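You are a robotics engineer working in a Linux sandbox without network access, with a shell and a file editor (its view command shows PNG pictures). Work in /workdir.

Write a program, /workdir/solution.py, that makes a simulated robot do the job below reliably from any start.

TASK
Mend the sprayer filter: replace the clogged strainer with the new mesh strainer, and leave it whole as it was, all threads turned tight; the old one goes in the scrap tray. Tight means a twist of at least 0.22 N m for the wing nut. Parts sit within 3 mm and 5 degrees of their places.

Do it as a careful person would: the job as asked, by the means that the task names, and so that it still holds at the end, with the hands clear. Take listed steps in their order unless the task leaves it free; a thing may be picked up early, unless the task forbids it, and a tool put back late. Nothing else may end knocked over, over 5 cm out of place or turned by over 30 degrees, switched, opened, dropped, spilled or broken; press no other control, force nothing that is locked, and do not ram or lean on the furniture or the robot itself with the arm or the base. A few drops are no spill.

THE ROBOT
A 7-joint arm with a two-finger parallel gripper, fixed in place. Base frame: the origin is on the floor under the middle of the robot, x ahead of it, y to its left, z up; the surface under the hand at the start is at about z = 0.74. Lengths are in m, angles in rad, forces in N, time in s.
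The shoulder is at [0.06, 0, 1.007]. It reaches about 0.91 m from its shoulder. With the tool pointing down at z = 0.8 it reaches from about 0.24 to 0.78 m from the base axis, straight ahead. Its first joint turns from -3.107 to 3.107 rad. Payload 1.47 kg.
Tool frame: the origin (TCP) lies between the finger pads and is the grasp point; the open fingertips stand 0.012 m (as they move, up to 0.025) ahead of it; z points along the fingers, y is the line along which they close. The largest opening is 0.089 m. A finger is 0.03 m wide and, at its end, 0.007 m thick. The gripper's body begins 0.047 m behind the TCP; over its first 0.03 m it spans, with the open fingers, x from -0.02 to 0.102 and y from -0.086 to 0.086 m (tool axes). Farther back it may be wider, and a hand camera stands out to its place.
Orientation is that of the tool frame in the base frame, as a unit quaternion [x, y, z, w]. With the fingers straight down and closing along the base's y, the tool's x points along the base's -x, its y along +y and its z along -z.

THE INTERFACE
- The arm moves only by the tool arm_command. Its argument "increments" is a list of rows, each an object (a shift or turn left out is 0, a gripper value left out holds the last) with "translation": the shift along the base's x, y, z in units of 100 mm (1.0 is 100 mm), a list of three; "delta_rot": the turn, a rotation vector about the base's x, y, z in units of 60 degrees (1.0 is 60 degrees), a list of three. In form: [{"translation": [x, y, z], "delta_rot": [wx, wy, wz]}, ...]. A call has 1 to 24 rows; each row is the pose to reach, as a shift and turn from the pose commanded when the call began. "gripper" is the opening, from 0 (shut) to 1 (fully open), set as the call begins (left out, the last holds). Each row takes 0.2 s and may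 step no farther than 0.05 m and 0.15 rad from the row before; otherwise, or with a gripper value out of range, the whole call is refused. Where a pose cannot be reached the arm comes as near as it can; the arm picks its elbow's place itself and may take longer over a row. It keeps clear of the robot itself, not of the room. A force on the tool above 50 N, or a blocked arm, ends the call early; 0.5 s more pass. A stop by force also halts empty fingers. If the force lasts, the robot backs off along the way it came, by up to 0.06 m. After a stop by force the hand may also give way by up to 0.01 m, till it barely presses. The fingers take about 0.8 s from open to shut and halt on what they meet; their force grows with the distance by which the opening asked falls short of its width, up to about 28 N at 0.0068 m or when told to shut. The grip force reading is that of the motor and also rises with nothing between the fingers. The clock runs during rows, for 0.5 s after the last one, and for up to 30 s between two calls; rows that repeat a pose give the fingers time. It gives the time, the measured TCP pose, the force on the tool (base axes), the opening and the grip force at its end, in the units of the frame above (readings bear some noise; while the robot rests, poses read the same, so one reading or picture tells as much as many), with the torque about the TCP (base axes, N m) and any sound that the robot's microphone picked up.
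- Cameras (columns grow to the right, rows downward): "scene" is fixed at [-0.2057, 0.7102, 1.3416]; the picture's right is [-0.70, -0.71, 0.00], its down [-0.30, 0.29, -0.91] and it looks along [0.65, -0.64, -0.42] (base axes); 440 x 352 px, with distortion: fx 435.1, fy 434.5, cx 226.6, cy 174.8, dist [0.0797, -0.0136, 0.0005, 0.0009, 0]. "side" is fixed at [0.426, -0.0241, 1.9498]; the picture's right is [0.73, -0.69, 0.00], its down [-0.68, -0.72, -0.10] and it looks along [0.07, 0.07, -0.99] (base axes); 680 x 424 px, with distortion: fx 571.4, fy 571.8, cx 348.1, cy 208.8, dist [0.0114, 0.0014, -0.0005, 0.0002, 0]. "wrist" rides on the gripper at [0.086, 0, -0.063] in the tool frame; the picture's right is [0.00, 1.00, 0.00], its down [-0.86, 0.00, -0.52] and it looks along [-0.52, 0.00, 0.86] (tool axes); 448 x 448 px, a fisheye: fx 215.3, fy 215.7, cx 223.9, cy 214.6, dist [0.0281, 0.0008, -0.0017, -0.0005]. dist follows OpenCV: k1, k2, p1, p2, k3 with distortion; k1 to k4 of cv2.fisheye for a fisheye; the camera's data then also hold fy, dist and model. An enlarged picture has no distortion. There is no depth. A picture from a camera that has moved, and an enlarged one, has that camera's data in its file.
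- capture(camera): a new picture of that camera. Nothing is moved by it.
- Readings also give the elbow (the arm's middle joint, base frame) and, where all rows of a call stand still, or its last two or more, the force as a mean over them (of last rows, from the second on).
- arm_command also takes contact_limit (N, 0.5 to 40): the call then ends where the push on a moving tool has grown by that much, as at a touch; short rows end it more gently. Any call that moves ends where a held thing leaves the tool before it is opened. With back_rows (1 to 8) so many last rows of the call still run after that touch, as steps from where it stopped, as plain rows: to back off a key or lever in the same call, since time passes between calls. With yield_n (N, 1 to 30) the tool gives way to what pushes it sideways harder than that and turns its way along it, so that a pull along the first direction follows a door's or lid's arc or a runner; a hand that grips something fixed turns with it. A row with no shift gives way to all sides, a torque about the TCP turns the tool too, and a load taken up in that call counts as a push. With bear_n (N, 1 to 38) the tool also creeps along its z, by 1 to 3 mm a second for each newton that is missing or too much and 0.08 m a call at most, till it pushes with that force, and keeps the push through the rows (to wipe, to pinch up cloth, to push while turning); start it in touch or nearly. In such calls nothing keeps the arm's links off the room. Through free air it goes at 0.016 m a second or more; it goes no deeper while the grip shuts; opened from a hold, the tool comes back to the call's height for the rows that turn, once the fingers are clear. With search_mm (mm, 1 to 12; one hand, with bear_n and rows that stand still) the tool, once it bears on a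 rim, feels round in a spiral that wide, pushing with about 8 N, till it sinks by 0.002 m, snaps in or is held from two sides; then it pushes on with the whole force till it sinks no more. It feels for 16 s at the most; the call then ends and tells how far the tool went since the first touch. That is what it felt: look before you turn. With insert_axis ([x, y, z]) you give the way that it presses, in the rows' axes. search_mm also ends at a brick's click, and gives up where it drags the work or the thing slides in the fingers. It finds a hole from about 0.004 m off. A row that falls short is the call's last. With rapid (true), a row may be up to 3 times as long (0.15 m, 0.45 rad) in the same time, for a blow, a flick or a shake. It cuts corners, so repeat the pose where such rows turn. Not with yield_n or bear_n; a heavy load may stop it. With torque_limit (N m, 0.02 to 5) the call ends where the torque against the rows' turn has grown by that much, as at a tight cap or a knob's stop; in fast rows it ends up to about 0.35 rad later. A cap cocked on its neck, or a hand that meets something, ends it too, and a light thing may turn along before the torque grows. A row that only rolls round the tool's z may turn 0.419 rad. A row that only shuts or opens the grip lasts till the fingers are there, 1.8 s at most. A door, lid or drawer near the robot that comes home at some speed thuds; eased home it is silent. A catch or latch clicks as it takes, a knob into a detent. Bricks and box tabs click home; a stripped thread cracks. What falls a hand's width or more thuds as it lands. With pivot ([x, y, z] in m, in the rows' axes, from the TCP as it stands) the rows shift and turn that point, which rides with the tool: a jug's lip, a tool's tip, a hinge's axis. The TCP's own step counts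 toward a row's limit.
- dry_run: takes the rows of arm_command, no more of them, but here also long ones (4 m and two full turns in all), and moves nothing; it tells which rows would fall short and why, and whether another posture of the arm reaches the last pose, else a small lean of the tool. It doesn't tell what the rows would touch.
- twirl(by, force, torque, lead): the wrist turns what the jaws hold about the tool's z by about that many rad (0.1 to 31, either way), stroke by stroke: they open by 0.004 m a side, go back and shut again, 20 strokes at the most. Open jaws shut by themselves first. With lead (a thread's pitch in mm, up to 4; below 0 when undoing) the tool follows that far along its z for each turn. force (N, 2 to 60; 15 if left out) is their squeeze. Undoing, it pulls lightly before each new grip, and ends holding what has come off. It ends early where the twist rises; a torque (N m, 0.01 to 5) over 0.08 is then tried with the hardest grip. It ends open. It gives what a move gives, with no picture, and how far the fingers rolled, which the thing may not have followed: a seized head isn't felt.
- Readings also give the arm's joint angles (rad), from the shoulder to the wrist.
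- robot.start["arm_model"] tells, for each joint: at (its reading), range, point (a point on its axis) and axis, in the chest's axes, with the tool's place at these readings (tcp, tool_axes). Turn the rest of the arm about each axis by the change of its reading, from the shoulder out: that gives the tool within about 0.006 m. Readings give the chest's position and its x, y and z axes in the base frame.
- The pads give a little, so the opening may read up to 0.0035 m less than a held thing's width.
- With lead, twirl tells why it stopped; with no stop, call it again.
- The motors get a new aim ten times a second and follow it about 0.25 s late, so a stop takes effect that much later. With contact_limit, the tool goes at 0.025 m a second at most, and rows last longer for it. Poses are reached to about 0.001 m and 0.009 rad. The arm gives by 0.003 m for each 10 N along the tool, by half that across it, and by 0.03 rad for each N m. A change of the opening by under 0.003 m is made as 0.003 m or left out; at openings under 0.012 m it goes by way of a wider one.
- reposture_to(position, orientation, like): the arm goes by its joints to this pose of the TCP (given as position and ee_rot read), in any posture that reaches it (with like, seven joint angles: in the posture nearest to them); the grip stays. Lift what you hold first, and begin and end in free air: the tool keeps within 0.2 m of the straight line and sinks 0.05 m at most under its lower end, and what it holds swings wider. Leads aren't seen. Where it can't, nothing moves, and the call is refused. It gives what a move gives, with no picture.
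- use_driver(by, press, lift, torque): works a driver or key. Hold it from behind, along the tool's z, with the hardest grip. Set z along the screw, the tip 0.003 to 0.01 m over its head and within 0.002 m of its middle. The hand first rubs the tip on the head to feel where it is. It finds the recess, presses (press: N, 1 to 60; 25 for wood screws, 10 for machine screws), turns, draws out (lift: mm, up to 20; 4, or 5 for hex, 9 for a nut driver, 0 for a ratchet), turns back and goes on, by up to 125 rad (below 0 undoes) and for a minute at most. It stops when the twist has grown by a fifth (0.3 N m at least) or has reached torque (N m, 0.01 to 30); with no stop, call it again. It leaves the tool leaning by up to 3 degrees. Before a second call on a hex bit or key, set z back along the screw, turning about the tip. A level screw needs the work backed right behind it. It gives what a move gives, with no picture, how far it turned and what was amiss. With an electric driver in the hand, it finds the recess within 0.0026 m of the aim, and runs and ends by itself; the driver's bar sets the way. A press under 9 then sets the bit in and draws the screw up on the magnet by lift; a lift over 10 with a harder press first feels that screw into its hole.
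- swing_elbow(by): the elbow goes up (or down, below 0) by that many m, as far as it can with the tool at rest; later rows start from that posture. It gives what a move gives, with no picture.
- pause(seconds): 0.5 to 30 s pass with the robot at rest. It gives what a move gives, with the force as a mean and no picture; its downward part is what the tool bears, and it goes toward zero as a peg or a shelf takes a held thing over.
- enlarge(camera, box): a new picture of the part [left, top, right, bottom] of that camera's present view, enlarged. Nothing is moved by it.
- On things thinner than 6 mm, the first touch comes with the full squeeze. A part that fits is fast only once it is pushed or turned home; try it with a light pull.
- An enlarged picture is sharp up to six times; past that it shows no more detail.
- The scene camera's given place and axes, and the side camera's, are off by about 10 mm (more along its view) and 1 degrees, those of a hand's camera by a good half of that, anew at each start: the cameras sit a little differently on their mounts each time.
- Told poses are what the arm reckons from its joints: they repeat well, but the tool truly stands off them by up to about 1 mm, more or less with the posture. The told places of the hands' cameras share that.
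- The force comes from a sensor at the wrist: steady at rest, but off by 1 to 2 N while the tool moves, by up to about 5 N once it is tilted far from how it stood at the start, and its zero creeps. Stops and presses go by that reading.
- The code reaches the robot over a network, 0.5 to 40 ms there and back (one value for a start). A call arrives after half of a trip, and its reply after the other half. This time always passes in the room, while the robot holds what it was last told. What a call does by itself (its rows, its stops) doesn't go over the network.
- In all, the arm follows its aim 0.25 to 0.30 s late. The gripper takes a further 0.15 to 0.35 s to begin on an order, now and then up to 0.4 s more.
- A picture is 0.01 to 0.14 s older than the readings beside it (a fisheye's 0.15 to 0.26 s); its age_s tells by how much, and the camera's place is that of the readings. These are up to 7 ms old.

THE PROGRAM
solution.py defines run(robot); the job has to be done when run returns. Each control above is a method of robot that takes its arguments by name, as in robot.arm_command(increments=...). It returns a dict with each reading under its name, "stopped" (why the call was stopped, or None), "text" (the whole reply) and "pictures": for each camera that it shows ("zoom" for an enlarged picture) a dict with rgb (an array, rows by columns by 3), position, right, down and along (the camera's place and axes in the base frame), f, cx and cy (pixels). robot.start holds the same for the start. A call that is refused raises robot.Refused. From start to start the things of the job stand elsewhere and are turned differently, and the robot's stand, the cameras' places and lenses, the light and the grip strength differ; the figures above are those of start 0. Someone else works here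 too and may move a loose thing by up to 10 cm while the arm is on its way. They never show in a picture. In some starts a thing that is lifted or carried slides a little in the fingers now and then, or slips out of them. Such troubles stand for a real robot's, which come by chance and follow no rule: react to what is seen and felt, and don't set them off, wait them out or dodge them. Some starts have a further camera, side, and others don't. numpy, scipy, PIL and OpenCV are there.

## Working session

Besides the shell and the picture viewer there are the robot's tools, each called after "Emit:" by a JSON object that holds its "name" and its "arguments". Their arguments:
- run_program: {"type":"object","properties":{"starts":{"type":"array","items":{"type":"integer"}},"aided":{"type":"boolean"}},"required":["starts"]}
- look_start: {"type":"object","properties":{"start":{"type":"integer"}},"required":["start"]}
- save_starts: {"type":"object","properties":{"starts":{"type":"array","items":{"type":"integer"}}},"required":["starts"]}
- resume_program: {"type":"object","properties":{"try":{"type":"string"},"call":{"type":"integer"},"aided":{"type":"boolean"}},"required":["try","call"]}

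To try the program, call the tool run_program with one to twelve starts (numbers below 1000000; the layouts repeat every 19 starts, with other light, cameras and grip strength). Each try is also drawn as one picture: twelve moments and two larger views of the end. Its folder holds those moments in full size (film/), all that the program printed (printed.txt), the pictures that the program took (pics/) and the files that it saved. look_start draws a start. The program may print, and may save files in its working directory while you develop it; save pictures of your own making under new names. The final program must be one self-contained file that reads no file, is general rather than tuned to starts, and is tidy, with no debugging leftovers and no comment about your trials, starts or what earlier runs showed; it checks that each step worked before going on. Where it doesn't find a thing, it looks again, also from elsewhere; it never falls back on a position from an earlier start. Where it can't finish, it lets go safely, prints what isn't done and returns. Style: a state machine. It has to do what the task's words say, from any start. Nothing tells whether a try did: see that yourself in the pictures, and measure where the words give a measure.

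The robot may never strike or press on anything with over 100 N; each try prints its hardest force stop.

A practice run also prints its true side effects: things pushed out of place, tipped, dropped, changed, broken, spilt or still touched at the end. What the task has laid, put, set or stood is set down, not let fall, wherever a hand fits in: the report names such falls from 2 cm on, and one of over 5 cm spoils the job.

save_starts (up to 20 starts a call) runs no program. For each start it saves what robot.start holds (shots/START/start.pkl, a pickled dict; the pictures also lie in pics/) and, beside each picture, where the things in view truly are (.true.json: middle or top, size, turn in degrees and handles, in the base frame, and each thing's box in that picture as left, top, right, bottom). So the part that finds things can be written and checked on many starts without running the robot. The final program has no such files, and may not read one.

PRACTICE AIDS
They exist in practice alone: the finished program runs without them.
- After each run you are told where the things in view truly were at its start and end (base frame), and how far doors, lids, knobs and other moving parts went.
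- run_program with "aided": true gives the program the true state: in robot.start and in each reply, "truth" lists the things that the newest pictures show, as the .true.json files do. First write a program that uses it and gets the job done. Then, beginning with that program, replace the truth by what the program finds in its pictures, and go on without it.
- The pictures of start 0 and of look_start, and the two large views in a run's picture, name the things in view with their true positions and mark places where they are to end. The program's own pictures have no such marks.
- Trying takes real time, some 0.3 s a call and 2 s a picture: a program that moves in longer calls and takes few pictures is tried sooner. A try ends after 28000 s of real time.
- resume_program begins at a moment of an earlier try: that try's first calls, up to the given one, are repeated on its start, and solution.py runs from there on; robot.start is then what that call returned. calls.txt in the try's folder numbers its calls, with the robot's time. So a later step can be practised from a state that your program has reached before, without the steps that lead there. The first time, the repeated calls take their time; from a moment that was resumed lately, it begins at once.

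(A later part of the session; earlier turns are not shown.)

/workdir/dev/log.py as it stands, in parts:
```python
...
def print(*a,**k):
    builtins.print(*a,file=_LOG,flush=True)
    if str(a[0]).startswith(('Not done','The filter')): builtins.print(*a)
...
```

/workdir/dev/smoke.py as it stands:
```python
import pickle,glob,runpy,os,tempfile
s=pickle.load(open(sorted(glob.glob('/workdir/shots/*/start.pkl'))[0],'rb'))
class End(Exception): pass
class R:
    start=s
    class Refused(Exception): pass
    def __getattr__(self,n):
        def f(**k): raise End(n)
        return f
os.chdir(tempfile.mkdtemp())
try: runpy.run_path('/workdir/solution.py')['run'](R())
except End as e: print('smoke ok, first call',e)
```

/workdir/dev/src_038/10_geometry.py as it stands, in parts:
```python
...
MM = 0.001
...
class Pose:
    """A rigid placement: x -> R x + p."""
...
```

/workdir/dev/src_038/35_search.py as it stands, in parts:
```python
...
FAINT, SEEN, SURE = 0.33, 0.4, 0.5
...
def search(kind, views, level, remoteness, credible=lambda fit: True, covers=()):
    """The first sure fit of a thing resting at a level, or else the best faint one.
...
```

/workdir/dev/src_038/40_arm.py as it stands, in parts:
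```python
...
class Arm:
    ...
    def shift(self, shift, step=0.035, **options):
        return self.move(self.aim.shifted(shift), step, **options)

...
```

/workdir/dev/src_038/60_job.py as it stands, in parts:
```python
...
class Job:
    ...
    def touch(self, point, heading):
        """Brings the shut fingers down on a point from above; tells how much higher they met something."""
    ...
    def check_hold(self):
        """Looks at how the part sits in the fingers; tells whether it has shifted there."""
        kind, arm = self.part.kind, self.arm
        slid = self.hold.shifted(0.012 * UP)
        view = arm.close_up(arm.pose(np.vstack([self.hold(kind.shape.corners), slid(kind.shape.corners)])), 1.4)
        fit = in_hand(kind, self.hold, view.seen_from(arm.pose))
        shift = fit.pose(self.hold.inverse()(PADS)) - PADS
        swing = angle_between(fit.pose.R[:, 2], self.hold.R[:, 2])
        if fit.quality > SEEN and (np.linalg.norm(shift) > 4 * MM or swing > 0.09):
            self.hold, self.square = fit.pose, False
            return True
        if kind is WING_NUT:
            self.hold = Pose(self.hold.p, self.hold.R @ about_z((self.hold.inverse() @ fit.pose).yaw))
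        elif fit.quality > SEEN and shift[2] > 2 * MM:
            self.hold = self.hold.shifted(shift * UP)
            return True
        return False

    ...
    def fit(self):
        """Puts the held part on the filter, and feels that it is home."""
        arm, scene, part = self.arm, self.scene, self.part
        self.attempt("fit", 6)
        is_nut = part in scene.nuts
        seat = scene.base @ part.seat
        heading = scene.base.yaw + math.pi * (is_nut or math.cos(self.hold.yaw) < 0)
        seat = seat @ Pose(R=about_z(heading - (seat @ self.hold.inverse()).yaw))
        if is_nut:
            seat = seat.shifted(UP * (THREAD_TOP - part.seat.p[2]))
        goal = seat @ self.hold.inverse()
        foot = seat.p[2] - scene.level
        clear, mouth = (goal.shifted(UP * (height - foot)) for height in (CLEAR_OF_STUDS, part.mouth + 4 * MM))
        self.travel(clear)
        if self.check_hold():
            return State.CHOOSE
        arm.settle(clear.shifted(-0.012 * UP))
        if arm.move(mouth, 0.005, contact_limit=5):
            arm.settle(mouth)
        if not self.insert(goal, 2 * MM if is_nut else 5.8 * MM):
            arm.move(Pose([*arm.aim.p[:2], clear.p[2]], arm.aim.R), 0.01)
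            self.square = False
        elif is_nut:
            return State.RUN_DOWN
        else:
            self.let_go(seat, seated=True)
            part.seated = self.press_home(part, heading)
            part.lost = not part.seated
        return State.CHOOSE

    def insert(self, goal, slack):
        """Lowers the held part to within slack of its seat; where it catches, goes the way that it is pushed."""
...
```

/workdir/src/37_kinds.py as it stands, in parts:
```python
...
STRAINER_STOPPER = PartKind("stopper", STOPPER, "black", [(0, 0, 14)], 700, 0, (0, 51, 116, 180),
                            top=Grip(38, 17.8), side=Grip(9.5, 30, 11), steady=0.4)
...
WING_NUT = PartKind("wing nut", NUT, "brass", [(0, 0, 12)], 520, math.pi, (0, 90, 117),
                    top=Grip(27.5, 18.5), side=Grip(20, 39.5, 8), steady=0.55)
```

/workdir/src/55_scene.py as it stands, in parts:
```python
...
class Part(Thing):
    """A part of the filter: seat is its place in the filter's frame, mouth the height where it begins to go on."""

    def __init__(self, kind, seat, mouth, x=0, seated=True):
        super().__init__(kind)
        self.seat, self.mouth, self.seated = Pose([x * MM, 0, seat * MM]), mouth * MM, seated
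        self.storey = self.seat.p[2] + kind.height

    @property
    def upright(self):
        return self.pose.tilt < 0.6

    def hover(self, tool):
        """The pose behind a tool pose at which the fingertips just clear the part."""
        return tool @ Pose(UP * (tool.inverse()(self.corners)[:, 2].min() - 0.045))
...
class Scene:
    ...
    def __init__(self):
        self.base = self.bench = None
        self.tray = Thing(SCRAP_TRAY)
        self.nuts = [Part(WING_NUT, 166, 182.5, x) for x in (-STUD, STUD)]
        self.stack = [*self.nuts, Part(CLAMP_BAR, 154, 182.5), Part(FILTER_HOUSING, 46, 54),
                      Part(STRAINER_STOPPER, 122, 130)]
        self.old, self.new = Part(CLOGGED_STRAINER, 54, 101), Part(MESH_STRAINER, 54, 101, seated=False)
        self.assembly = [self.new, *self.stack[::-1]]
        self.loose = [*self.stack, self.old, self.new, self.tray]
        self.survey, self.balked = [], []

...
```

```bash
cd /workdir && cat dev/show.sh; dev/show.sh 039_start155 294 345 150 | head -70
```

```text
#!/bin/bash
# show.sh run from to
awk -v a=$2 -v b=$3 '{ if (match($0,/^   #[0-9]+/)) n=substr($0,5,RLENGTH-4)+0; if (n>=a && n<=b) print }' /workdir/runs/$1/log.txt | sed "s/^   //; s/arm_c/m/; s/stopped in row/STOP/; s/: the torque grew.*/ tq/; s/: the force on the tool changed.*/ touch/; s/'//g; s/  */ /g; s/contact_limit/cl/; s/torque_limit/tl/; s/gripper/g/" | grep -v "pause\|enlarge" | cut -c1-${4:-130}
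#294 t519 m1 (519.3 120.3 924.4 y-90.0 t0.3) F [-0.2 0.1 0.1] Tz 0.0 q [ 0.3 0.1 -0. 2.1 -0. 1. 1.8] E0 w0.0 
STATE PICK stopper #294
#295 t523 m14 (633.0 270.7 903.7 y-60.1 t0.0) F [-0.6 -0.2 0.5] Tz 0.0 q [ 0.4 0.6 0.1 1.4 -0. 1.2 1.5] E-3 w43.2 {g: np.float64(0.495)} 
#296 t527 m3 (632.8 270.8 809.9 y-60.1 t0.1) F [0.1 0.1 0.3] Tz -0.01 q [ 0.4 0.7 0.1 1.5 -0. 1. 1.5] E-3 w43.2 {cl: 8, g: np.float64(0.495)} 
 SIGHT stopper loose (633.9 270.1 739.9 y-60.3 t0.0) d(tool) [ 0.4 0.1 -0.5] q 0.79 0.80 
#299 t529 m1 (632.7 270.8 809.9 y-60.1 t0.1) F [0.1 0.2 0.2] Tz -0.01 q [ 0.4 0.7 0.1 1.5 -0. 1. 1.5] E-3 w43.2 
#300 t530 m1 (634.6 269.0 809.7 y-60.2 t0.1) F [-0.1 0.1 0. ] Tz -0.01 q [ 0.4 0.7 0.1 1.5 -0. 1. 1.5] E-2 w43.2 
#301 t533 m9 (634.4 269.2 777.1 y-60.1 t0.1) F [-0.1 0.2 0. ] Tz 0.0 q [ 0.4 0.8 0.1 1.5 -0. 0.9 1.5] E-2 w43.2 {cl: 5} 
#302 t534 m1 (634.5 269.3 777.6 y-60.1 t0.1) F [-0.1 0.1 0. ] Tz -0.01 q [ 0.4 0.8 0.1 1.5 -0. 0.9 1.5] E-2 w17.5 {g: 0.0} 
#303 t536 m3 (634.3 269.1 798.1 y-60.1 t0.1) F [-0.3 0.3 -0.6] Tz -0.01 q [ 0.4 0.7 0.1 1.5 -0. 0.9 1.5] E-3 w17.5 
 HOLD stopper d [0.4 0.1 0. ] rot [-0. 0.3 -0. ] q 0.69
STATE FIT stopper #305
#306 t542 m21 (552.0 151.1 977.1 y-82.6 t0.1) F [-0.1 0.3 0.2] Tz 0.0 q [ 0.3 0.1 -0. 1.8 0. 1.2 1.7] E0 w17.5 
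#307 t543 m4 (520.1 118.6 979.2 y-89.8 t0.3) F [-0.6 0.1 -0.3] Tz -0.01 q [ 0.3 0. -0.1 2. 0. 1.1 1.8] E0 w17.5 
 HOLD stopper d [0.4 0.1 0.1] rot [-0. 0.3 -0. ] q 0.69
#310 t545 m1 (520.3 119.0 967.7 y-89.8 t0.5) F [-0.3 0. 0.2] Tz 0.0 q [ 0.3 0. -0.1 2. 0. 1.1 1.8] E0 w17.5 
#311 t548 m12 (520.2 118.9 910.9 y-89.8 t0.4) F [ 0. 0.1 -0.1] Tz -0.01 q [ 0.3 0.1 -0.1 2.1 0. 0.9 1.8] E0 w17.5 {cl: 5} 
#313 t551 m9 (520.3 118.9 905.3 y-89.8 t0.4) F [-0.4 0. 0.5] Tz 0.0 q [ 0.3 0.1 -0.1 2.1 0. 0.9 1.8] E0 w17.5 {cl: 3} STOP 6 touch
#314 t552 m1 (520.7 119.0 905.4 y-89.8 t0.5) F [-1.2 -0.1 3.9] Tz 0.0 q [ 0.3 0.1 -0.1 2.1 0. 0.9 1.8] E0 w17.5 
#316 t553 m1 (520.1 118.9 908.3 y-89.8 t0.4) F [-0.2 0.1 -0.2] Tz -0.01 q [ 0.3 0.1 -0.1 2.1 0. 0.9 1.8] E0 w17.5 
#317 t554 m1 (520.2 119.0 908.3 y-90.3 t0.4) F [-0.3 0.1 -0.1] Tz -0.01 q [ 0.3 0.1 -0.1 2.1 0. 0.9 1.8] E0 w17.5 
#318 t556 m7 (521.3 119.1 905.4 y-90.3 t0.3) F [-0.4 0.3 0.2] Tz -0.01 q [ 0.3 0.1 -0.1 2.1 0. 0.9 1.8] E0 w17.5 {cl: 3} STOP 4 touch
#319 t556 m1 (521.7 119.3 905.5 y-90.3 t0.3) F [-1.1 -0.1 3.3] Tz -0.01 q [ 0.3 0.1 -0.1 2.1 0. 0.9 1.8] E0 w17.5 
#321 t558 m1 (520.3 119.7 908.3 y-90.3 t0.4) F [-0.2 0.2 -0.1] Tz -0.01 q [ 0.3 0.1 -0.1 2.1 0. 0.9 1.8] E0 w17.5 
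#322 t559 m1 (518.3 120.2 908.4 y-89.7 t0.4) F [-0.2 0.1 -0.1] Tz 0.0 q [ 0.3 0.1 -0.1 2.1 -0. 0.9 1.8] E0 w17.5 
#323 t560 m7 (518.7 120.1 905.4 y-89.7 t0.4) F [-0.2 0.2 0.5] Tz 0.0 q [ 0.3 0.1 -0.1 2.1 -0. 0.9 1.8] E0 w17.5 {cl: 3} STOP 4 touch
#324 t561 m1 (519.0 120.2 905.4 y-89.7 t0.4) F [-1. -0.2 3.8] Tz 0.0 q [ 0.3 0.1 -0.1 2.1 -0. 0.9 1.8] E0 w17.5 
#326 t563 m1 (517.9 120.7 908.2 y-89.7 t0.4) F [-0.2 0. -0.3] Tz -0.01 q [ 0.3 0.1 -0.1 2.1 -0. 0.9 1.8] E0 w17.5 
#327 t564 m1 (519.5 117.7 908.5 y-89.8 t0.4) F [0. 0.3 0.1] Tz -0.01 q [ 0.3 0.1 -0.1 2.1 0. 0.9 1.8] E0 w17.5 
#328 t565 m7 (519.7 117.8 905.4 y-89.7 t0.4) F [-0.6 0.3 0.3] Tz 0.0 q [ 0.3 0.1 -0.1 2.1 0. 0.9 1.8] E0 w17.5 {cl: 3} STOP 4 touch
#329 t566 m1 (520.0 117.9 905.4 y-89.7 t0.4) F [-1.4 0.1 3.5] Tz -0.01 q [ 0.3 0.1 -0.1 2.1 0. 0.9 1.8] E0 w17.5 
#331 t568 m1 (520.0 117.9 908.4 y-89.7 t0.4) F [-0.3 0.1 -0.2] Tz 0.0 q [ 0.3 0.1 -0.1 2.1 0. 0.9 1.8] E0 w17.5 
#332 t568 m1 (520.7 121.0 908.2 y-90.2 t0.4) F [-0.1 0. -0.1] Tz -0.01 q [ 0.3 0.1 -0.1 2.1 0. 0.9 1.8] E0 w17.5 
#333 t570 m7 (520.7 120.7 905.4 y-90.2 t0.5) F [-0.3 -0.1 0.3] Tz 0.0 q [ 0.3 0.1 -0.1 2.1 0. 0.9 1.8] E0 w17.5 {cl: 3} STOP 4 touch
#334 t570 m1 (521.2 120.7 905.4 y-90.2 t0.5) F [-0.7 -0.2 3.6] Tz 0.0 q [ 0.3 0.1 -0.1 2.1 0. 0.9 1.8] E0 w17.5 
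#336 t572 m1 (521.2 120.9 908.6 y-90.2 t0.4) F [ 0. 0.1 -0.2] Tz -0.01 q [ 0.3 0.1 -0.1 2.1 0. 0.9 1.8] E0 w17.5 
#337 t573 m1 (517.7 118.7 908.0 y-89.7 t0.4) F [-0.4 0.2 0. ] Tz -0.01 q [ 0.3 0.1 -0.1 2.1 0. 0.9 1.8] E0 w17.5 
#338 t574 m7 (519.1 119.2 905.4 y-89.7 t0.2) F [-0.5 -0.1 0.8] Tz 0.0 q [ 0.3 0.1 -0.1 2.1 0. 0.9 1.8] E0 w17.5 {cl: 3} STOP 4 touch
#339 t575 m1 (518.8 119.4 905.4 y-89.8 t0.2) F [ 0.1 -0.5 3.1] Tz -0.01 q [ 0.3 0.1 -0.1 2.1 0. 0.9 1.8] E0 w17.5 
#341 t577 m1 (518.4 118.8 908.5 y-89.7 t0.3) F [-0.2 0.2 -0.3] Tz -0.01 q [ 0.3 0.1 -0.1 2.1 0. 0.9 1.8] E0 w17.5 
#342 t578 m1 (520.7 117.4 908.5 y-90.2 t0.2) F [-0.3 0.1 -0.1] Tz -0.01 q [ 0.3 0.1 -0.1 2.1 0. 0.9 1.8] E0 w17.5 
#343 t579 m7 (520.8 117.8 905.4 y-90.2 t0.2) F [-0.3 0.1 0.4] Tz 0.0 q [ 0.3 0.1 -0.1 2.1 0. 0.9 1.8] E0 w17.5 {cl: 3} STOP 4 touch
#344 t580 m1 (521.0 117.9 905.4 y-90.2 t0.2) F [-0.9 -0.1 3.5] Tz -0.01 q [ 0.3 0.1 -0.1 2.1 0. 0.9 1.8] E0 w17.5 
```

```bash
cd /workdir && for d in runs/03[589]_start*; do echo -n "$(basename $d): "; grep "STATE" $d/log.txt | awk '{n=$NF; sub("#","",n); if(prev ~ /^FIT/) printf "%s=%d ", substr(prevname,1,4), n-pn; prev=$2; prevname=$3; pn=n} END{print ""}'; done
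```

```text
035_start117: mesh=15 stop=29 hous=14 clam=13 wing=8 wing=7 
035_start118: mesh=14 stop=24 hous=14 clam=13 wing=7 wing=10 
035_start127: mesh=14 stop=25 hous=14 clam=3 clam=13 wing=7 wing=7 
035_start128: mesh=14 stop=20 hous=14 clam=13 wing=7 wing=7 
035_start129: mesh=14 stop=24 hous=14 clam=13 wing=7 wing=7 
035_start130: mesh=14 stop=25 hous=14 clam=13 wing=3 wing=83 wing=7 wing=7 
035_start131: mesh=14 stop=1 stop=24 hous=14 clam=13 wing=10 wing=10 
035_start132: mesh=15 stop=20 hous=14 clam=13 wing=7 wing=7 
035_start133: mesh=14 stop=20 hous=14 clam=13 wing=7 wing=10 
035_start134: mesh=14 stop=43 hous=14 clam=14 wing=7 wing=7 
035_start135: mesh=14 stop=25 hous=14 clam=13 wing=7 wing=7 
035_start136: mesh=15 stop=21 hous=14 clam=13 wing=8 wing=7 
038_start137: mesh=15 stop=25 hous=15 clam=14 wing=8 wing=8 
038_start138: mesh=15 stop=21 hous=15 clam=14 wing=8 wing=8 
038_start139: mesh=15 stop=29 hous=14 clam=14 wing=8 wing=8 
038_start140: mesh=16 stop=21 hous=15 clam=14 wing=8 wing=13 
038_start141: mesh=16 stop=21 hous=15 clam=14 wing=8 wing=7 
038_start142: mesh=15 stop=25 hous=15 clam=4 clam=13 wing=8 wing=8 
038_start143: mesh=15 stop=21 hous=15 clam=14 wing=8 wing=8 
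038_start144: mesh=15 stop=18 hous=15 clam=14 wing=8 wing=9 
038_start145: mesh=15 stop=25 hous=14 clam=17 wing=8 wing=8 
038_start146: mesh=15 stop=25 hous=17 clam=14 wing=8 wing=8 
038_start147: mesh=1 mesh=15 stop=34 hous=15 clam=4 clam=13 wing=9 wing=8 
038_start148: mesh=15 stop=25 hous=15 clam=14 wing=8 wing=7 
039_start149: mesh=15 stop=25 hous=15 clam=14 wing=8 wing=8 
039_start150: mesh=15 stop=27 hous=15 clam=14 wing=7 wing=8 
039_start151: mesh=15 stop=25 hous=15 clam=14 wing=8 wing=7 
039_start152: mesh=15 stop=21 hous=15 clam=14 wing=8 wing=8 
039_start153: mesh=15 stop=25 hous=15 clam=17 wing=11 wing=8 
039_start154: mesh=15 stop=29 hous=15 clam=14 wing=16 wing=8 
039_start155: mesh=15 stop=86 stop=29 hous=15 clam=14 wing=8 wing=8 
039_start156: mesh=15 stop=34 hous=15 clam=14 wing=8 wing=8 
039_start157: mesh=15 stop=21 hous=15 clam=14 wing=8 wing=9 
039_start158: mesh=15 stop=29 hous=14 clam=14 wing=8 wing=8 
039_start159: mesh=16 stop=21 hous=15 clam=14 wing=9 wing=1 wing=8 
039_start160: mesh=15 stop=21 hous=15 clam=15 wing=8 wing=7 
```

```bash
cd /workdir && dev/show.sh 039_start155 407 436 130 | sed 's/ q \[[^]]*\]//; s/Tz [-0-9.]* //' ; echo; dev/show.sh 039_start155 279 294 130 | sed 's/ q \[[^]]*\]//; s/Tz [-0-9.]* //'; echo;  dev/show.sh 039_start156 305 345 130 | sed 's/ q \[[^]]*\]//; s/Tz [-0-9.]* //' | grep -A40 "STATE FIT stop"
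```

```text
 HOLD stopper d [ 0.3 0.1 -0.7] rot [ 0. 0.5 -0. ] q 0.66
STATE FIT stopper #407
#408 t656 m21 (550.6 152.8 977.9 y-82.1 t0.3) F [-0.3 0.1 -0.2] E1 w17.5 
#409 t658 m4 (518.8 120.6 980.1 y-89.7 t0.3) F [-0.5 -0.2 -0.4] E-0 w17.5 
 HOLD stopper d [ 0.3 0.1 -0.6] rot [-0. 0.6 -0. ] q 0.69
#412 t660 m1 (519.2 120.7 968.1 y-89.7 t0.3) F [-0.3 0.1 0.1] E0 w17.5 
#413 t663 m12 (519.4 120.8 911.5 y-89.7 t0.3) F [-0.4 -0.2 -0.1] E0 w17.5 {cl: 5} 
#415 t666 m9 (519.5 120.0 905.3 y-89.7 t0.3) F [-0.7 0. 0.6] E0 w17.5 {cl: 3} STOP 6 tou
#416 t666 m1 (519.9 120.1 905.3 y-89.7 t0.2) F [-1.5 0. 3.7] E0 w17.5 
#418 t668 m1 (519.3 120.3 905.3 y-89.7 t0.3) F [ 0.2 -0.3 2.2] E0 w17.5 
#419 t669 m1 (518.9 120.3 904.5 y-89.7 t0.3) F [-0.3 -0. 0.8] E0 w31.6 {g: 0.355} 
#420 t670 m3 (518.9 120.4 932.1 y-89.7 t0.3) F [-0.4 0.2 -0.2] E0 w31.6 
#421 t672 m1 (518.9 120.4 932.0 y-89.7 t0.3) F [-0.4 0.1 -0.1] E0 w0.0 {g: 0.0} 
#422 t673 m3 (519.6 120.4 919.2 y-89.7 t0.2) F [-0.4 0.2 -0.2] E0 w0.0 {cl: 4} 
#423 t674 m9 (519.8 120.4 916.6 y-89.7 t0.2) F [-0.4 0.2 -0.1] E0 w0.0 {cl: 3} STOP 4 tou
 TOUCH 5.5
#424 t676 m6 (521.7 120.8 913.6 y-89.7 t0.7) F [-1.7 -0.6 10.4] E0 w0.0 
#425 t677 m1 (519.3 120.7 921.6 y-89.7 t0.2) F [-0.4 0. -0.3] E0 w0.0 
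#426 t678 m1 (519.5 120.7 919.5 y-90.2 t0.2) F [-0.5 -0.1 -0.2] E0 w0.0 {cl: 4} 
#427 t679 m9 (519.8 120.7 913.4 y-90.2 t0.2) F [-0.5 -0.2 0.1] E0 w0.0 {cl: 3} STOP 5 touc
 TOUCH 2.3
#428 t681 m6 (521.0 121.3 913.0 y-90.2 t0.3) F [-5.1 -1. 16. ] E0 w0.0 
#429 t682 m1 (519.8 120.0 918.1 y-90.2 t0.1) F [-0.1 0.3 -0.4] E0 w0.0 
#430 t682 m1 (519.7 120.5 919.3 y-90.2 t0.1) F [-0.1 0.3 -0.4] E0 w0.0 {cl: 4} 
#431 t684 m9 (519.9 119.8 913.0 y-90.2 t0.2) F [-0.3 0. 0.4] E0 w0.0 {cl: 3} STOP 6 touch
 TOUCH 1.9
#432 t686 m7 (520.5 120.3 911.9 y-90.2 t0.3) F [-7.6 -1.8 19.8] E0 w0.0 
#433 t687 m1 (519.8 119.8 917.6 y-90.2 t0.2) F [-0.5 0.2 -0.9] E0 w0.0 
#434 t688 m1 (520.2 120.6 919.0 y-89.7 t0.2) F [-0.4 -0.2 -0.5] E0 w0.0 {cl: 4} 
#435 t690 m9 (520.4 120.2 911.7 y-89.7 t0.2) F [-0.3 0.1 0.3] E0 w0.0 {cl: 3} STOP 7 touc
 TOUCH 0.6
#436 t690 m1 (519.3 120.4 941.5 y-89.7 t0.2) F [-0.6 0. -0.3] E0 w0.0 
STATE PICK housing #436

 HOLD mesh strainer d [0.3 0. 0.1] rot [ 0.4 -0.6 0. ] q 0.83
STATE FIT mesh strainer #279
#280 t496 m19 (519.5 120.5 1024.7 y-90.0 t0.2) F [-0.2 0.3 -0.1] E0 w27.1 
 HOLD mesh strainer d [ 0.4 0.1 -0.1] rot [ 0.4 -0.7 -0. ] q 0.80
#283 t498 m1 (519.0 121.0 1012.8 y-90.0 t0.3) F [-0.4 0. -0.2] E-0 w27.1 
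#284 t502 m18 (519.0 120.9 926.6 y-90.0 t0.2) F [-0.2 0.3 -0.2] E0 w27.1 {cl: 5} 
#285 t503 m1 (520.2 120.7 928.6 y-90.0 t0.3) F [-0.5 0.1 -0.3] E0 w27.1 
#287 t509 m21 (520.5 120.8 887.6 y-90.0 t0.2) F [-0.2 0. 0. ] E0 w26.8 {cl: 3} 
#288 t511 m7 (520.1 121.1 876.9 y-90.0 t0.2) F [-0.3 0. 0.3] E0 w26.8 {cl: 3} STOP 7 touch
#289 t512 m1 (520.1 121.1 876.9 y-90.0 t0.2) F [-0.3 0. 0.1] E0 w40.4 {g: 0.459} 
#290 t514 m4 (519.6 120.7 914.9 y-90.0 t0.2) F [-0.4 0.1 -0.4] E0 w40.4 
#291 t515 m1 (519.6 120.7 914.9 y-90.0 t0.2) F [-0.3 0. -0.3] E0 w0.0 {g: 0.0} 
#292 t516 m3 (519.5 120.6 901.8 y-90.0 t0.2) F [-0.3 0.1 0. ] E0 w0.0 {cl: 4} 
#293 t518 m9 (520.7 120.1 894.2 y-90.0 t0.3) F [-0.3 0.2 0.3] E0 w0.0 {cl: 3} STOP 7 touc
 TOUCH 0.1
#294 t519 m1 (519.3 120.3 924.4 y-90.0 t0.3) F [-0.2 0.1 0.1] E0 w0.0 
STATE PICK stopper #294

STATE FIT stopper #344
#345 t627 m21 (501.3 151.5 977.7 y-82.5 t0.1) F [-1.3 0. -0.3] E0 w17.7 
```

```bash
cd /workdir && python3 - <<'E'
import glob,re
rows=[]
for d in sorted(glob.glob('runs/0[23]*_start*')):
    if int(d[5:8])<26: continue
    try: L=open(d+'/log.txt').read().split('\n')
    except: continue
    st=None;grip=None;stops=[];touch=[]
    def flush():
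        if st and st.startswith('STATE FIT stopper') and stops: rows.append((d[5:],grip,stops[:],touch[:]))
    for l in L:
        if l.startswith('STATE'):
            flush(); st=l; stops=[];touch=[]
        m=re.search(r'#\d+ .*?\(\s*([-\d.]+)\s+([-\d.]+)\s+([-\d.]+) y',l)
        if st and st.startswith('STATE PICK stopper') and m and "'gripper': 0.0" in l: grip=float(m.group(3))
        if st and st.startswith('STATE FIT stopper'):
            if m and "'contact_limit': 3" in l and 'w17' in l.replace(' ',''): stops.append(float(m.group(3)))
            t=re.search(r'TOUCH\s+([-\d.]+)',l)
            if t: touch.append(float(t.group(1)))
for r in rows: print(r[0],r[1],[round(s-r[1]-122,1) for s in r[2]][:6],r[3])
E
```

```text
026_start100 777.8 [1.2] [2.1, 0.2]
026_start101 778.1 [5.7, 8.0, 5.6] [5.3, 1.9, 1.6, 0.0]
026_start102 778.0 [3.9] [3.6, 1.3, 0.1]
026_start103 777.7 [0.9] [2.3, 0.9, 0.8, 0.6]
026_start104 776.6 [3.2] [1.5, 0.3]
026_start105 777.7 [3.4] [3.4, 0.8, 0.0]
026_start106 778.8 [4.0] [2.8, -0.2]
026_start15 778.1 [3.6] [3.5, 1.6, -0.2]
026_start16 777.8 [5.6] [5.2, 1.6, -0.1]
026_start17 777.7 [5.3] [5.8, 2.1, 0.3]
026_start18 777.8 [5.6, 1.9] [1.8, 0.1]
026_start23 778.5 [3.8] [3.7, 0.0]
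027_start18 777.5 [5.3] [4.1, 0.1]
028_start10 777.9 [3.6] [3.2, 1.3, 0.3]
028_start12 777.9 [6.9, 7.1, 6.9, 7.0, 7.2, 7.3] []
028_start12 777.7 [4.0] [3.7, 0.4]
028_start14 777.4 [4.1] [3.3, 0.8, -0.1]
028_start18 777.8 [4.0] [3.4, 0.0]
028_start2 778.0 [4.0] [3.8, 1.2, 0.2]
028_start7 777.8 [4.0] [3.5, 0.1]
029_start107 778.3 [5.7] [5.4, 0.1]
029_start108 778.0 [3.3] [3.1, 0.7]
029_start109 777.7 [3.5] [3.0, 0.7]
029_start110 777.5 [4.1] [3.6, 1.0, -0.0]
029_start111 778.0 [1.7] [1.5, 0.1]
029_start112 778.5 [5.6] [5.2, 1.5, 0.0]
029_start113 777.8 [3.8] [3.8, 0.1]
029_start114 778.1 [3.6] [3.7, 0.2]
029_start12 777.1 [4.1] [3.9, 0.6]
029_start13 777.9 [5.2] [4.6, 1.6, -0.1]
029_start14 777.5 [3.0] [3.6, 0.5]
029_start5 778.2 [5.5] [5.2, 2.2, 1.9, 0.0]
030_start115 778.1 [3.6] [1.9, 0.0]
030_start116 778.1 [3.7] [3.6, 1.7, 0.1]
030_start117 777.7 [7.3, 7.2, 7.4, 7.5, 7.2, 7.0] []
030_start117 777.9 [3.8] [3.2, 0.0]
030_start118 778.6 [3.8] [3.6, 1.0, 0.0]
030_start119 777.7 [3.6] [3.4, 1.8, 0.0]
030_start120 778.8 [5.9, 5.7, 5.9, 5.8, 5.8, 5.9] []
030_start120 778.9 [5.8, 5.9, 6.2, 5.8, 5.8, 6.1] [3.2, 1.7, 0.1]
030_start121 778.1 [5.7] [5.3, 1.7, 1.3, 0.1]
030_start122 777.7 [3.7] [3.7, 1.7, 0.2]
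030_start123 777.8 [1.3] [1.6, 0.4]
030_start124 778.4 [4.4] [3.4, 2.0, 0.6]
030_start125 777.3 [4.0] [3.8, 0.5]
030_start126 778.0 [5.4] [5.3, 1.7, 0.2]
033_start115 778.3 [3.2] [1.7, 0.1]
033_start117 778.3 [3.6] [3.3, -0.2]
033_start118 777.9 [5.8] [6.0, 2.4, 1.7, -0.1]
035_start117 777.9 [5.9, 5.5] [4.0, 1.6, 0.0]
035_start118 777.4 [3.9] [4.0, 1.8, 0.1]
035_start127 778.2 [4.0] [3.6, 1.8, 0.0]
035_start128 778.3 [3.3] [3.3, 0.2]
035_start129 777.9 [4.2] [3.5, 1.2, 0.0]
035_start130 778.3 [4.2] [4.0, 2.0, 0.3]
035_start131 778.4 [3.0] [4.0, 1.6, 0.4]
035_start132 779.2 [3.5] [2.4, -0.1]
035_start133 778.1 [2.3] [1.9, 0.1]
035_start134 777.3 [6.0, 6.0, 6.1, 5.7] [5.3, 2.5, 2.1, 0.3]
035_start135 778.2 [3.6] [3.6, 1.2, 0.0]
035_start136 778.3 [4.1] [3.4, 0.3]
037_start0 778.1 [3.9] [3.3, 0.9, -0.1]
037_start1 778.3 [5.7, 5.3] [5.6, 2.4, 2.1, 0.3]
037_start10 778.1 [3.4] [3.4, 1.3, 0.0]
037_start11 777.7 [3.6] [3.3, 1.4, -0.1]
037_start15 778.4 [3.8] [3.4, 1.7, -0.1]
037_start2 778.2 [3.5] [4.0, 0.7]
037_start4 777.6 [6.1, 6.0, 5.9, 6.2, 5.6, 6.1] []
037_start4 777.4 [6.0, 5.8, 5.8, 5.4] [4.1, 1.6, 0.1]
037_start6 777.7 [3.9] [3.5, 2.0, 0.5]
037_start7 778.6 [3.4] [3.5, 0.1]
037_start9 778.6 [3.3] [2.6, 0.0]
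038_start137 777.8 [5.3] [5.3, 2.0, 0.2]
038_start138 777.3 [1.6] [1.7, 0.0]
038_start139 778.7 [5.4] [5.4, 2.1, 1.2, 0.0]
038_start140 778.4 [3.9] [3.8, 0.3]
038_start141 778.5 [3.7] [3.2, 0.7]
038_start142 777.8 [4.2] [3.9, 1.6, 0.1]
038_start143 778.8 [3.3] [2.8, 0.5]
038_start144 776.9 [1.1] [1.2, 0.2]
038_start145 778.1 [3.7] [3.6, 1.5, -0.1]
038_start146 777.8 [3.7] [3.6, 1.8, 0.1]
038_start147 779.0 [5.8, 5.3] [5.2, 1.9, 1.3, -0.2]
038_start148 778.2 [5.4] [5.2, 2.1, 0.0]
039_start149 777.5 [3.9] [3.7, 1.0, -0.1]
039_start150 777.3 [5.8] [5.8, 1.3, 0.2]
039_start151 777.8 [4.7] [4.2, 1.9, -0.1]
039_start152 777.5 [3.3] [1.3, 0.2]
039_start153 777.8 [3.1] [3.4, 1.0, 0.2]
039_start154 778.1 [5.6] [5.7, 2.2, 0.9, 0.2]
039_start155 777.6 [5.7, 5.8, 5.8, 5.8, 5.8, 5.8] []
039_start155 777.6 [5.7] [5.5, 2.3, 1.9, 0.6]
039_start156 777.5 [5.9, 5.5] [5.4, 2.0, 1.6, 0.0]
039_start157 777.3 [2.2] [1.5, 0.1]
039_start158 778.5 [5.4] [5.6, 2.2, 2.0, 0.5]
039_start159 778.0 [3.7] [3.5, 0.2]
039_start160 778.2 [3.4] [3.1, 0.0]
```

```bash
cd /workdir && grep "STATE" runs/035_start130/log.txt | tr '\n' ';' | sed 's/STATE //g' | cut -c380-; echo; awk '/STATE PICK wing/{c++} c==1' runs/035_start130/log.txt | grep -v "pause\|enlarge" | sed "s/^   //; s/arm_c/m/; s/stopped in row/STOP/; s/'//g; s/  */ /g; s/ q \[[^]]*\]//; s/Tz [-0-9.]* //" | cut -c1-110 | head -24;  awk '/STATE PICK wing/{c++} c==2' runs/035_start130/log.txt | grep -v "pause\|enlarge" | sed "s/^   //; s/arm_c/m/; s/stopped in row/STOP/; s/'//g; s/  */ /g; s/ q \[[^]]*\]//; s/Tz [-0-9.]* //" | cut -c1-110 | head -40
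```

```text
iner #290;PICK stopper #304;FIT stopper #315;PICK housing #340;SEEK housing #343;PICK housing #361;PARK housing #370;PICK housing #377;FIT housing #386;PICK clamp bar #400;FIT clamp bar #410;PICK wing nut #423;FIT wing nut #433;PARK wing nut #436;PICK wing nut #444;FIT wing nut #454;PARK wing nut #537;RECOVER wing nut #538;SEEK wing nut #539;PICK wing nut #557;RECOVER wing nut #566;SEEK wing nut #567;PICK wing nut #586;PARK wing nut #597;PICK wing nut #604;FIT wing nut #613;RUN_DOWN wing nut #620;PICK wing nut #666;FIT wing nut #676;RUN_DOWN wing nut #683;TIGHTEN wing nut #731;INSPECT wing nut #813;

STATE PICK wing nut #423
#424 t706 m13 (379.8 386.1 903.5 y169.1 t0.1) F [-0.6 0.4 -0.5] E-8 w32.0 {gripper: np.float64(0.365)} 
#425 t710 m3 (380.0 385.4 810.3 y169.0 t0.1) F [-0.8 0. -0.4] E-13 w32.0 {contact_limit: 8, gripper: np.float6
 SIGHT wing nut loose (380.6 385.6 739.9 y168.9 t0.0) d(tool) [-0.1 -0.2 -0. ] q 0.71 0.73 
#428 t712 m1 (380.2 385.4 810.6 y169.0 t0.2) F [-0.8 -0.1 -0.5] E-13 w32.0 
#429 t715 m11 (380.4 385.5 766.9 y169.0 t0.1) F [-0.7 0.1 -0.3] E-15 w32.0 {contact_limit: 5} 
#430 t716 m1 (380.4 385.5 767.0 y169.0 t0.1) F [-0.7 0.1 -0.4] E-15 w18.8 {gripper: 0.0} 
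#431 t718 m3 (379.8 385.5 787.4 y169.0 t0.3) F [-0.7 0.2 -0.9] E-14 w18.8 
 HOLD wing nut d [ 1.2 -0.1 -1. ] rot [0. 1.9 0.3] q 0.78
STATE FIT wing nut #433
#434 t723 m16 (351.4 525.4 969.1 y135.4 t0.1) F [-0.5 0.4 -0.8] E-18 w18.8 
 HOLD wing nut d [ 0.9 -0.1 4.7] rot [0.1 2.8 0.4] q 0.79
 SHIFTED wing nut #436
STATE PARK wing nut #436
#437 t729 m15 (360.0 366.7 909.7 y60.4 t3.0) F [-0.6 0.2 -0.9] E-3 w18.8 
#438 t733 m3 (360.6 366.7 816.3 y60.4 t3.0) F [-0.6 0.3 -1. ] E-7 w18.8 {contact_limit: 8} 
 HOLD wing nut d [ 0.6 -0. -0.6] rot [-0.1 -0.1 -0.3] q 0.76
#441 t737 m8 (361.1 366.5 777.7 y60.4 t3.0) F [-0.6 0.3 -0.9] E-9 w18.8 {contact_limit: 4} 
#442 t739 m15 (361.1 366.3 772.8 y60.4 t3.0) F [-0.6 0.3 -0.2] E-9 w18.8 {contact_limit: 2.5} STOP 5: the forc
#443 t741 m1 (359.7 367.4 772.8 y60.4 t3.0) F [-0.7 0.3 -0.5] E-9 w32.8 {gripper: 0.369} 
#444 t742 m4 (360.6 368.5 811.1 y60.4 t3.0) F [-0.7 0.2 -0.6] E-7 w32.8 
STATE PICK wing nut #444
#445 t744 m5 (359.1 366.5 809.9 y59.9 t0.1) F [-0.6 0.2 -0.5] E-7 w32.8 {contact_limit: 8, gripper: np.float64
 SIGHT wing nut loose (360.6 365.6 739.9 y60.3 t0.0) d(tool) [-0.4 -0. -0.5] q 0.67 0.69 
#448 t746 m1 (359.2 366.6 809.9 y59.9 t0.2) F [-0.7 0.2 -0.6] E-7 w32.8 
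#449 t746 m1 (360.7 365.6 810.9 y60.4 t0.2) F [-0.7 0.2 -0.8] E-7 w32.8 
#450 t749 m11 (360.5 364.9 767.1 y60.4 t0.2) F [-0.6 0.2 -0.5] E-8 w32.8 {contact_limit: 5} 
#451 t750 m1 (360.6 364.8 767.1 y60.4 t0.2) F [-0.6 0.1 -0.4] E-8 w18.8 {gripper: 0.0} 
#452 t752 m3 (360.4 365.2 787.6 y60.4 t0.2) F [-0.6 0.1 -1. ] E-8 w18.8 
 HOLD wing nut d [ 0.4 -0.1 -0.6] rot [ 0.1 -0.9 0.3] q 0.75
STATE FIT wing nut #454
#455 t757 m19 (352.7 524.0 969.9 y134.8 t0.3) F [-0.7 0.2 -0.7] E-18 w18.8 
 HOLD wing nut d [ 0.6 -0.2 3.9] rot [0.1 3. 5.1] q 0.81
#458 t760 m1 (353.0 524.1 958.5 y135.4 t0.1) F [-0.5 0. -0.3] E-18 w18.8 
#459 t760 m1 (352.9 524.2 953.9 y135.4 t0.1) F [-0.5 -0.1 -0.7] E-18 w18.8 {contact_limit: 5} 
#461 t763 m9 (352.4 524.4 945.9 y135.4 t0.1) F [-0.9 0.4 0. ] E-18 w18.8 {contact_limit: 3} STOP 6: the force 
#462 t764 m1 (352.4 524.4 945.9 y135.4 t0.1) F [-1.3 -0.9 3. ] E-18 w18.8 
#464 t766 m1 (352.5 524.3 947.9 y135.4 t0.1) F [-0.6 0. -0.9] E-18 w18.8 
#465 t768 m1 (353.6 524.3 948.4 y135.0 t0.3) F [-2.8 -1. -1.4] E-18 w18.8 
#466 t769 m7 (353.2 524.7 947.1 y135.0 t0.4) F [-1.7 -0.6 -1. ] E-18 w18.8 {contact_limit: 3} STOP 4: the forc
#467 t770 m1 (352.9 524.7 946.2 y135.0 t0.3) F [-3.3 -1.6 0.9] E-18 w18.8 
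#469 t772 m1 (353.3 524.4 950.3 y135.0 t0.1) F [-2.9 -1.2 -0.8] E-18 w18.8 
#470 t773 m1 (353.0 523.8 950.8 y135.0 t0.6) F [-2.2 0.3 -0.2] E-18 w18.8 
#471 t774 m7 (352.6 523.9 946.1 y135.0 t0.6) F [-1.3 0.2 0.1] E-17 w18.8 {contact_limit: 3} STOP 4: the force 
#472 t775 m1 (352.6 524.0 946.1 y135.0 t0.6) F [-3.2 -2.5 3.2] E-17 w18.8 
#474 t776 m1 (352.9 523.9 946.9 y135.0 t0.5) F [-3.6 -1.6 -2. ] E-17 w18.8 
#475 t777 m1 (352.9 523.7 949.2 y134.9 t0.0) F [-0.6 2.1 -0.2] E-18 w18.8 
#476 t779 m7 (352.7 523.5 946.0 y135.0 t0.1) F [-0.8 0.6 0.4] E-18 w18.8 {contact_limit: 3} STOP 4: the force 
#477 t779 m1 (352.7 523.5 946.0 y135.0 t0.1) F [-1.3 -0.7 3. ] E-18 w18.8 
#479 t781 m1 (352.7 523.4 948.5 y135.0 t0.0) F [ 0. 3.3 -1.8] E-18 w18.8 
#480 t782 m1 (352.7 524.8 949.2 y134.9 t0.5) F [-1.6 -2.7 -0.1] E-18 w18.8 
#481 t783 m7 (353.0 524.6 946.4 y135.0 t0.1) F [-0.8 -0.4 -0.4] E-18 w18.8 {contact_limit: 3} STOP 3: the forc
#482 t784 m1 (352.9 524.7 946.4 y135.0 t0.2) F [-1.8 -4. 3.2] E-18 w18.8 
#484 t786 m1 (352.8 524.8 948.7 y135.0 t0.3) F [-0.7 -2.2 -1.3] E-18 w18.8 
#485 t786 m1 (352.9 524.9 948.8 y135.0 t0.5) F [-2.4 -4.6 -1.2] E-18 w18.8 
#486 t788 m7 (352.9 524.9 949.3 y135.0 t0.2) F [-1. -1.8 0. ] E-18 w18.8 {contact_limit: 3} STOP 3: the force 
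#487 t788 m1 (352.9 524.7 946.6 y135.0 t0.4) F [-2.6 -4.6 1.4] E-18 w18.8 
#489 t790 m6 (352.8 524.6 946.6 y134.9 t0.4) F [-1.1 -3.4 0.3] E-18 w18.8 {contact_limit: 3} STOP 3: the force
#490 t791 m1 (352.8 524.7 946.5 y135.0 t0.2) F [-3.4 -7.1 5.3] E-18 w18.8 
#492 t793 m1 (352.7 524.6 947.9 y135.0 t0.5) F [-2.2 -3.9 -1.4] E-18 w18.8 
#493 t794 m1 (352.9 524.7 949.2 y135.0 t0.5) F [-0.3 -0.8 -0.6] E-18 w18.8 
```

```bash
cd /workdir && cat runs/0{29,30,33,35,38,39}_start*/log.txt | grep "HOLD wing nut" | python3 -c "
import sys,re,numpy as np
z=[]
for l in sys.stdin:
    m=re.search(r'd \[([^\]]*)\].*q ([\d.]+)',l); d=[float(v) for v in m.group(1).split()]
    z.append((d[2],float(m.group(2))))
z=np.array(z); print(len(z)); print(np.histogram(z[:,0],bins=[-10,-3,-2,-1,0,1,1.5,2,3,4,6,40])); print(z[z[:,0]>1.5].tolist())
"; grep -n "HOLD" dev/log.py
```

```text
537
(array([  2,   5, 146, 152, 114,  69,  34,   9,   2,   1,   3]), array([-10. ,  -3. ,  -2. ,  -1. ,   0. ,   1. ,   1.5,   2. ,   3. ,
         4. ,   6. ,  40. ]))
[[3.0, 0.74], [2.9, 0.74], [1.9, 0.83], [1.6, 0.8], [1.7, 0.77], [1.9, 0.73], [2.6, 0.76], [2.7, 0.75], [1.6, 0.84], [1.7, 0.81], [1.6, 0.69], [1.8, 0.75], [2.2, 0.75], [2.5, 0.76], [2.0, 0.78], [1.8, 0.76], [4.7, 0.79], [3.9, 0.81], [8.0, 0.46], [1.6, 0.81], [1.8, 0.83], [1.8, 0.8], [1.6, 0.76], [32.5, 0.66], [1.7, 0.82], [1.8, 0.81], [1.8, 0.8], [1.9, 0.82], [2.1, 0.82], [1.6, 0.75], [1.9, 0.6], [2.0, 0.63], [1.7, 0.75], [1.6, 0.77], [20.4, 0.57], [1.7, 0.74], [1.6, 0.76], [1.8, 0.75], [2.1, 0.68], [1.7, 0.84], [1.8, 0.81]]
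39:    print('  HOLD',kind.name,'d',(f.pose(hold.inverse()(PADS))-PADS)*1000,'rot',np.degrees(Rotation.from_matrix(f.pose.R@hold.R.T).as_rotvec()),'q %.2f'%f.quality); return f
```

```bash
cd /workdir && python3 - <<'E'
def sub(p,a,b):
    s=open(p).read(); assert s.count(a)==1,(p,a,s.count(a)); open(p,'w').write(s.replace(a,b))
sub('src/60_job.py',"        elif fit.quality > SEEN and shift[2] > 2 * MM:","        if fit.quality > SEEN and shift[2] > 2 * MM:")
sub('src/60_job.py',"        if not self.insert(goal, 2 * MM if is_nut else 5.8 * MM):","        if not self.insert(goal, part.slack):")
sub('src/55_scene.py','''    """A part of the filter: seat is its place in the filter's frame, mouth the height where it begins to go on."""

    def __init__(self, kind, seat, mouth, x=0, seated=True):
        super().__init__(kind)
        self.seat, self.mouth, self.seated = Pose([x * MM, 0, seat * MM]), mouth * MM, seated
''','''    """A part of the filter. seat is its place in the filter's frame, and mouth the height where it begins to go on.

    Within slack of its seat it has surely gone on, and only needs pressing or turning home.
    """

    def __init__(self, kind, seat, mouth, slack=5.8, x=0, seated=True):
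        super().__init__(kind)
        self.seat, self.seated = Pose([x * MM, 0, seat * MM]), seated
        self.mouth, self.slack = mouth * MM, slack * MM
''')
sub('src/55_scene.py',"Part(WING_NUT, 166, 182.5, x) for x","Part(WING_NUT, 166, 182.5, slack=2, x=x) for x")
sub('src/55_scene.py',"Part(STRAINER_STOPPER, 122, 130)]","Part(STRAINER_STOPPER, 122, 130, slack=6.7)]")
E
grep -n "Part(" dev/log.py; awk 'length>120' src/*.py; dev/build.sh src/*.py dev/log.py && python3 dev/smoke.py; dev/show.sh 030_start117 300 330 130 | sed 's/ q \[[^]]*\]//; s/Tz [-0-9.]* //' | head -40
```

```text
2142 solution.py
smoke ok, first call reposture_to
#300 t488 m13 (634.6 269.8 903.9 y-60.3 t0.1) F [ 0.1 -0.5 0. ] w44.6 {g: np.float64(0.495)} 
#301 t493 m3 (634.1 269.5 809.9 y-60.3 t0.1) F [-0.1 0. -0.3] w44.6 {cl: 8, g: np.float64(0.495)} 
 SIGHT stopper loose (634.2 269.7 740.2 y-60.3 t0.0) d(tool) [-0.3 -0.1 -0.5] q 0.79 0.79 
#304 t495 m1 (634.8 270.3 809.8 y-60.3 t0.1) F [ 0. -0.2 -0.3] w44.6 
#305 t497 m8 (634.1 269.7 777.9 y-60.3 t0.1) F [ 0.2 -0.2 -0.3] w44.6 {cl: 5} 
#306 t499 m1 (634.0 269.7 777.7 y-60.3 t0.1) F [ 0.2 -0.3 -0.1] w17.5 {g: 0.0} 
#307 t500 m3 (633.9 269.5 798.4 y-60.3 t0.2) F [ 0.1 -0.1 -0.4] w17.5 
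 HOLD stopper d [ 0.6 0. -0.9] rot [-0. 0. -0.] q 0.68
STATE FIT stopper #309
#310 t505 m17 (520.3 120.0 980.1 y-90.1 t0.3) F [-0.1 -0.5 -0.2] w17.5 
 HOLD stopper d [ 0.6 -0.1 2.5] rot [-0. 1. 0.] q 0.69
#313 t507 m1 (519.8 119.5 968.4 y-90.0 t0.2) F [-0.3 -0.8 -0.4] w17.5 
#314 t510 m12 (519.5 119.8 911.3 y-90.0 t0.2) F [ 0. -0.3 -0.6] w17.5 {cl: 5} 
#316 t512 m9 (519.9 120.0 907.0 y-90.0 t0.2) F [ 0.5 -0.2 -0.5] w17.5 {cl: 3} STOP 5 touch
#317 t513 m1 (520.1 120.0 907.0 y-90.0 t0.3) F [-0.2 -0.5 2.9] w17.5 
#319 t515 m1 (520.1 119.8 909.6 y-90.0 t0.3) F [ 0.3 -0.2 -0.3] w17.5 
#320 t516 m1 (521.2 119.6 909.9 y-90.0 t0.3) F [ 0.2 -0.1 -0.4] w17.5 
#321 t517 m8 (521.2 119.5 906.9 y-90.0 t0.3) F [ 0.3 -0.2 -0.4] w17.5 {cl: 3} STOP 5 touch
#322 t518 m1 (521.4 119.6 906.9 y-90.0 t0.3) F [-0.4 -0.3 3. ] w17.5 
#324 t520 m1 (521.5 119.5 909.9 y-90.0 t0.3) F [ 0.3 -0.2 -0.6] w17.5 
#325 t520 m1 (519.1 120.8 909.8 y-90.0 t0.5) F [ 0.3 -0.2 -0.1] w17.5 
#326 t522 m8 (519.4 120.3 907.1 y-90.0 t0.5) F [ 0.7 -0.3 0. ] w17.5 {cl: 3} STOP 4 touch
#327 t522 m1 (519.0 120.7 907.1 y-90.0 t0.3) F [ 1. -0.8 2.8] w17.5 
#329 t524 m1 (519.2 120.3 910.2 y-90.0 t0.4) F [ 0.3 -0.3 -0.4] w17.5 
#330 t525 m1 (520.1 118.2 910.6 y-90.0 t0.4) F [ 0.2 -0.3 -0.5] w17.5 
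```

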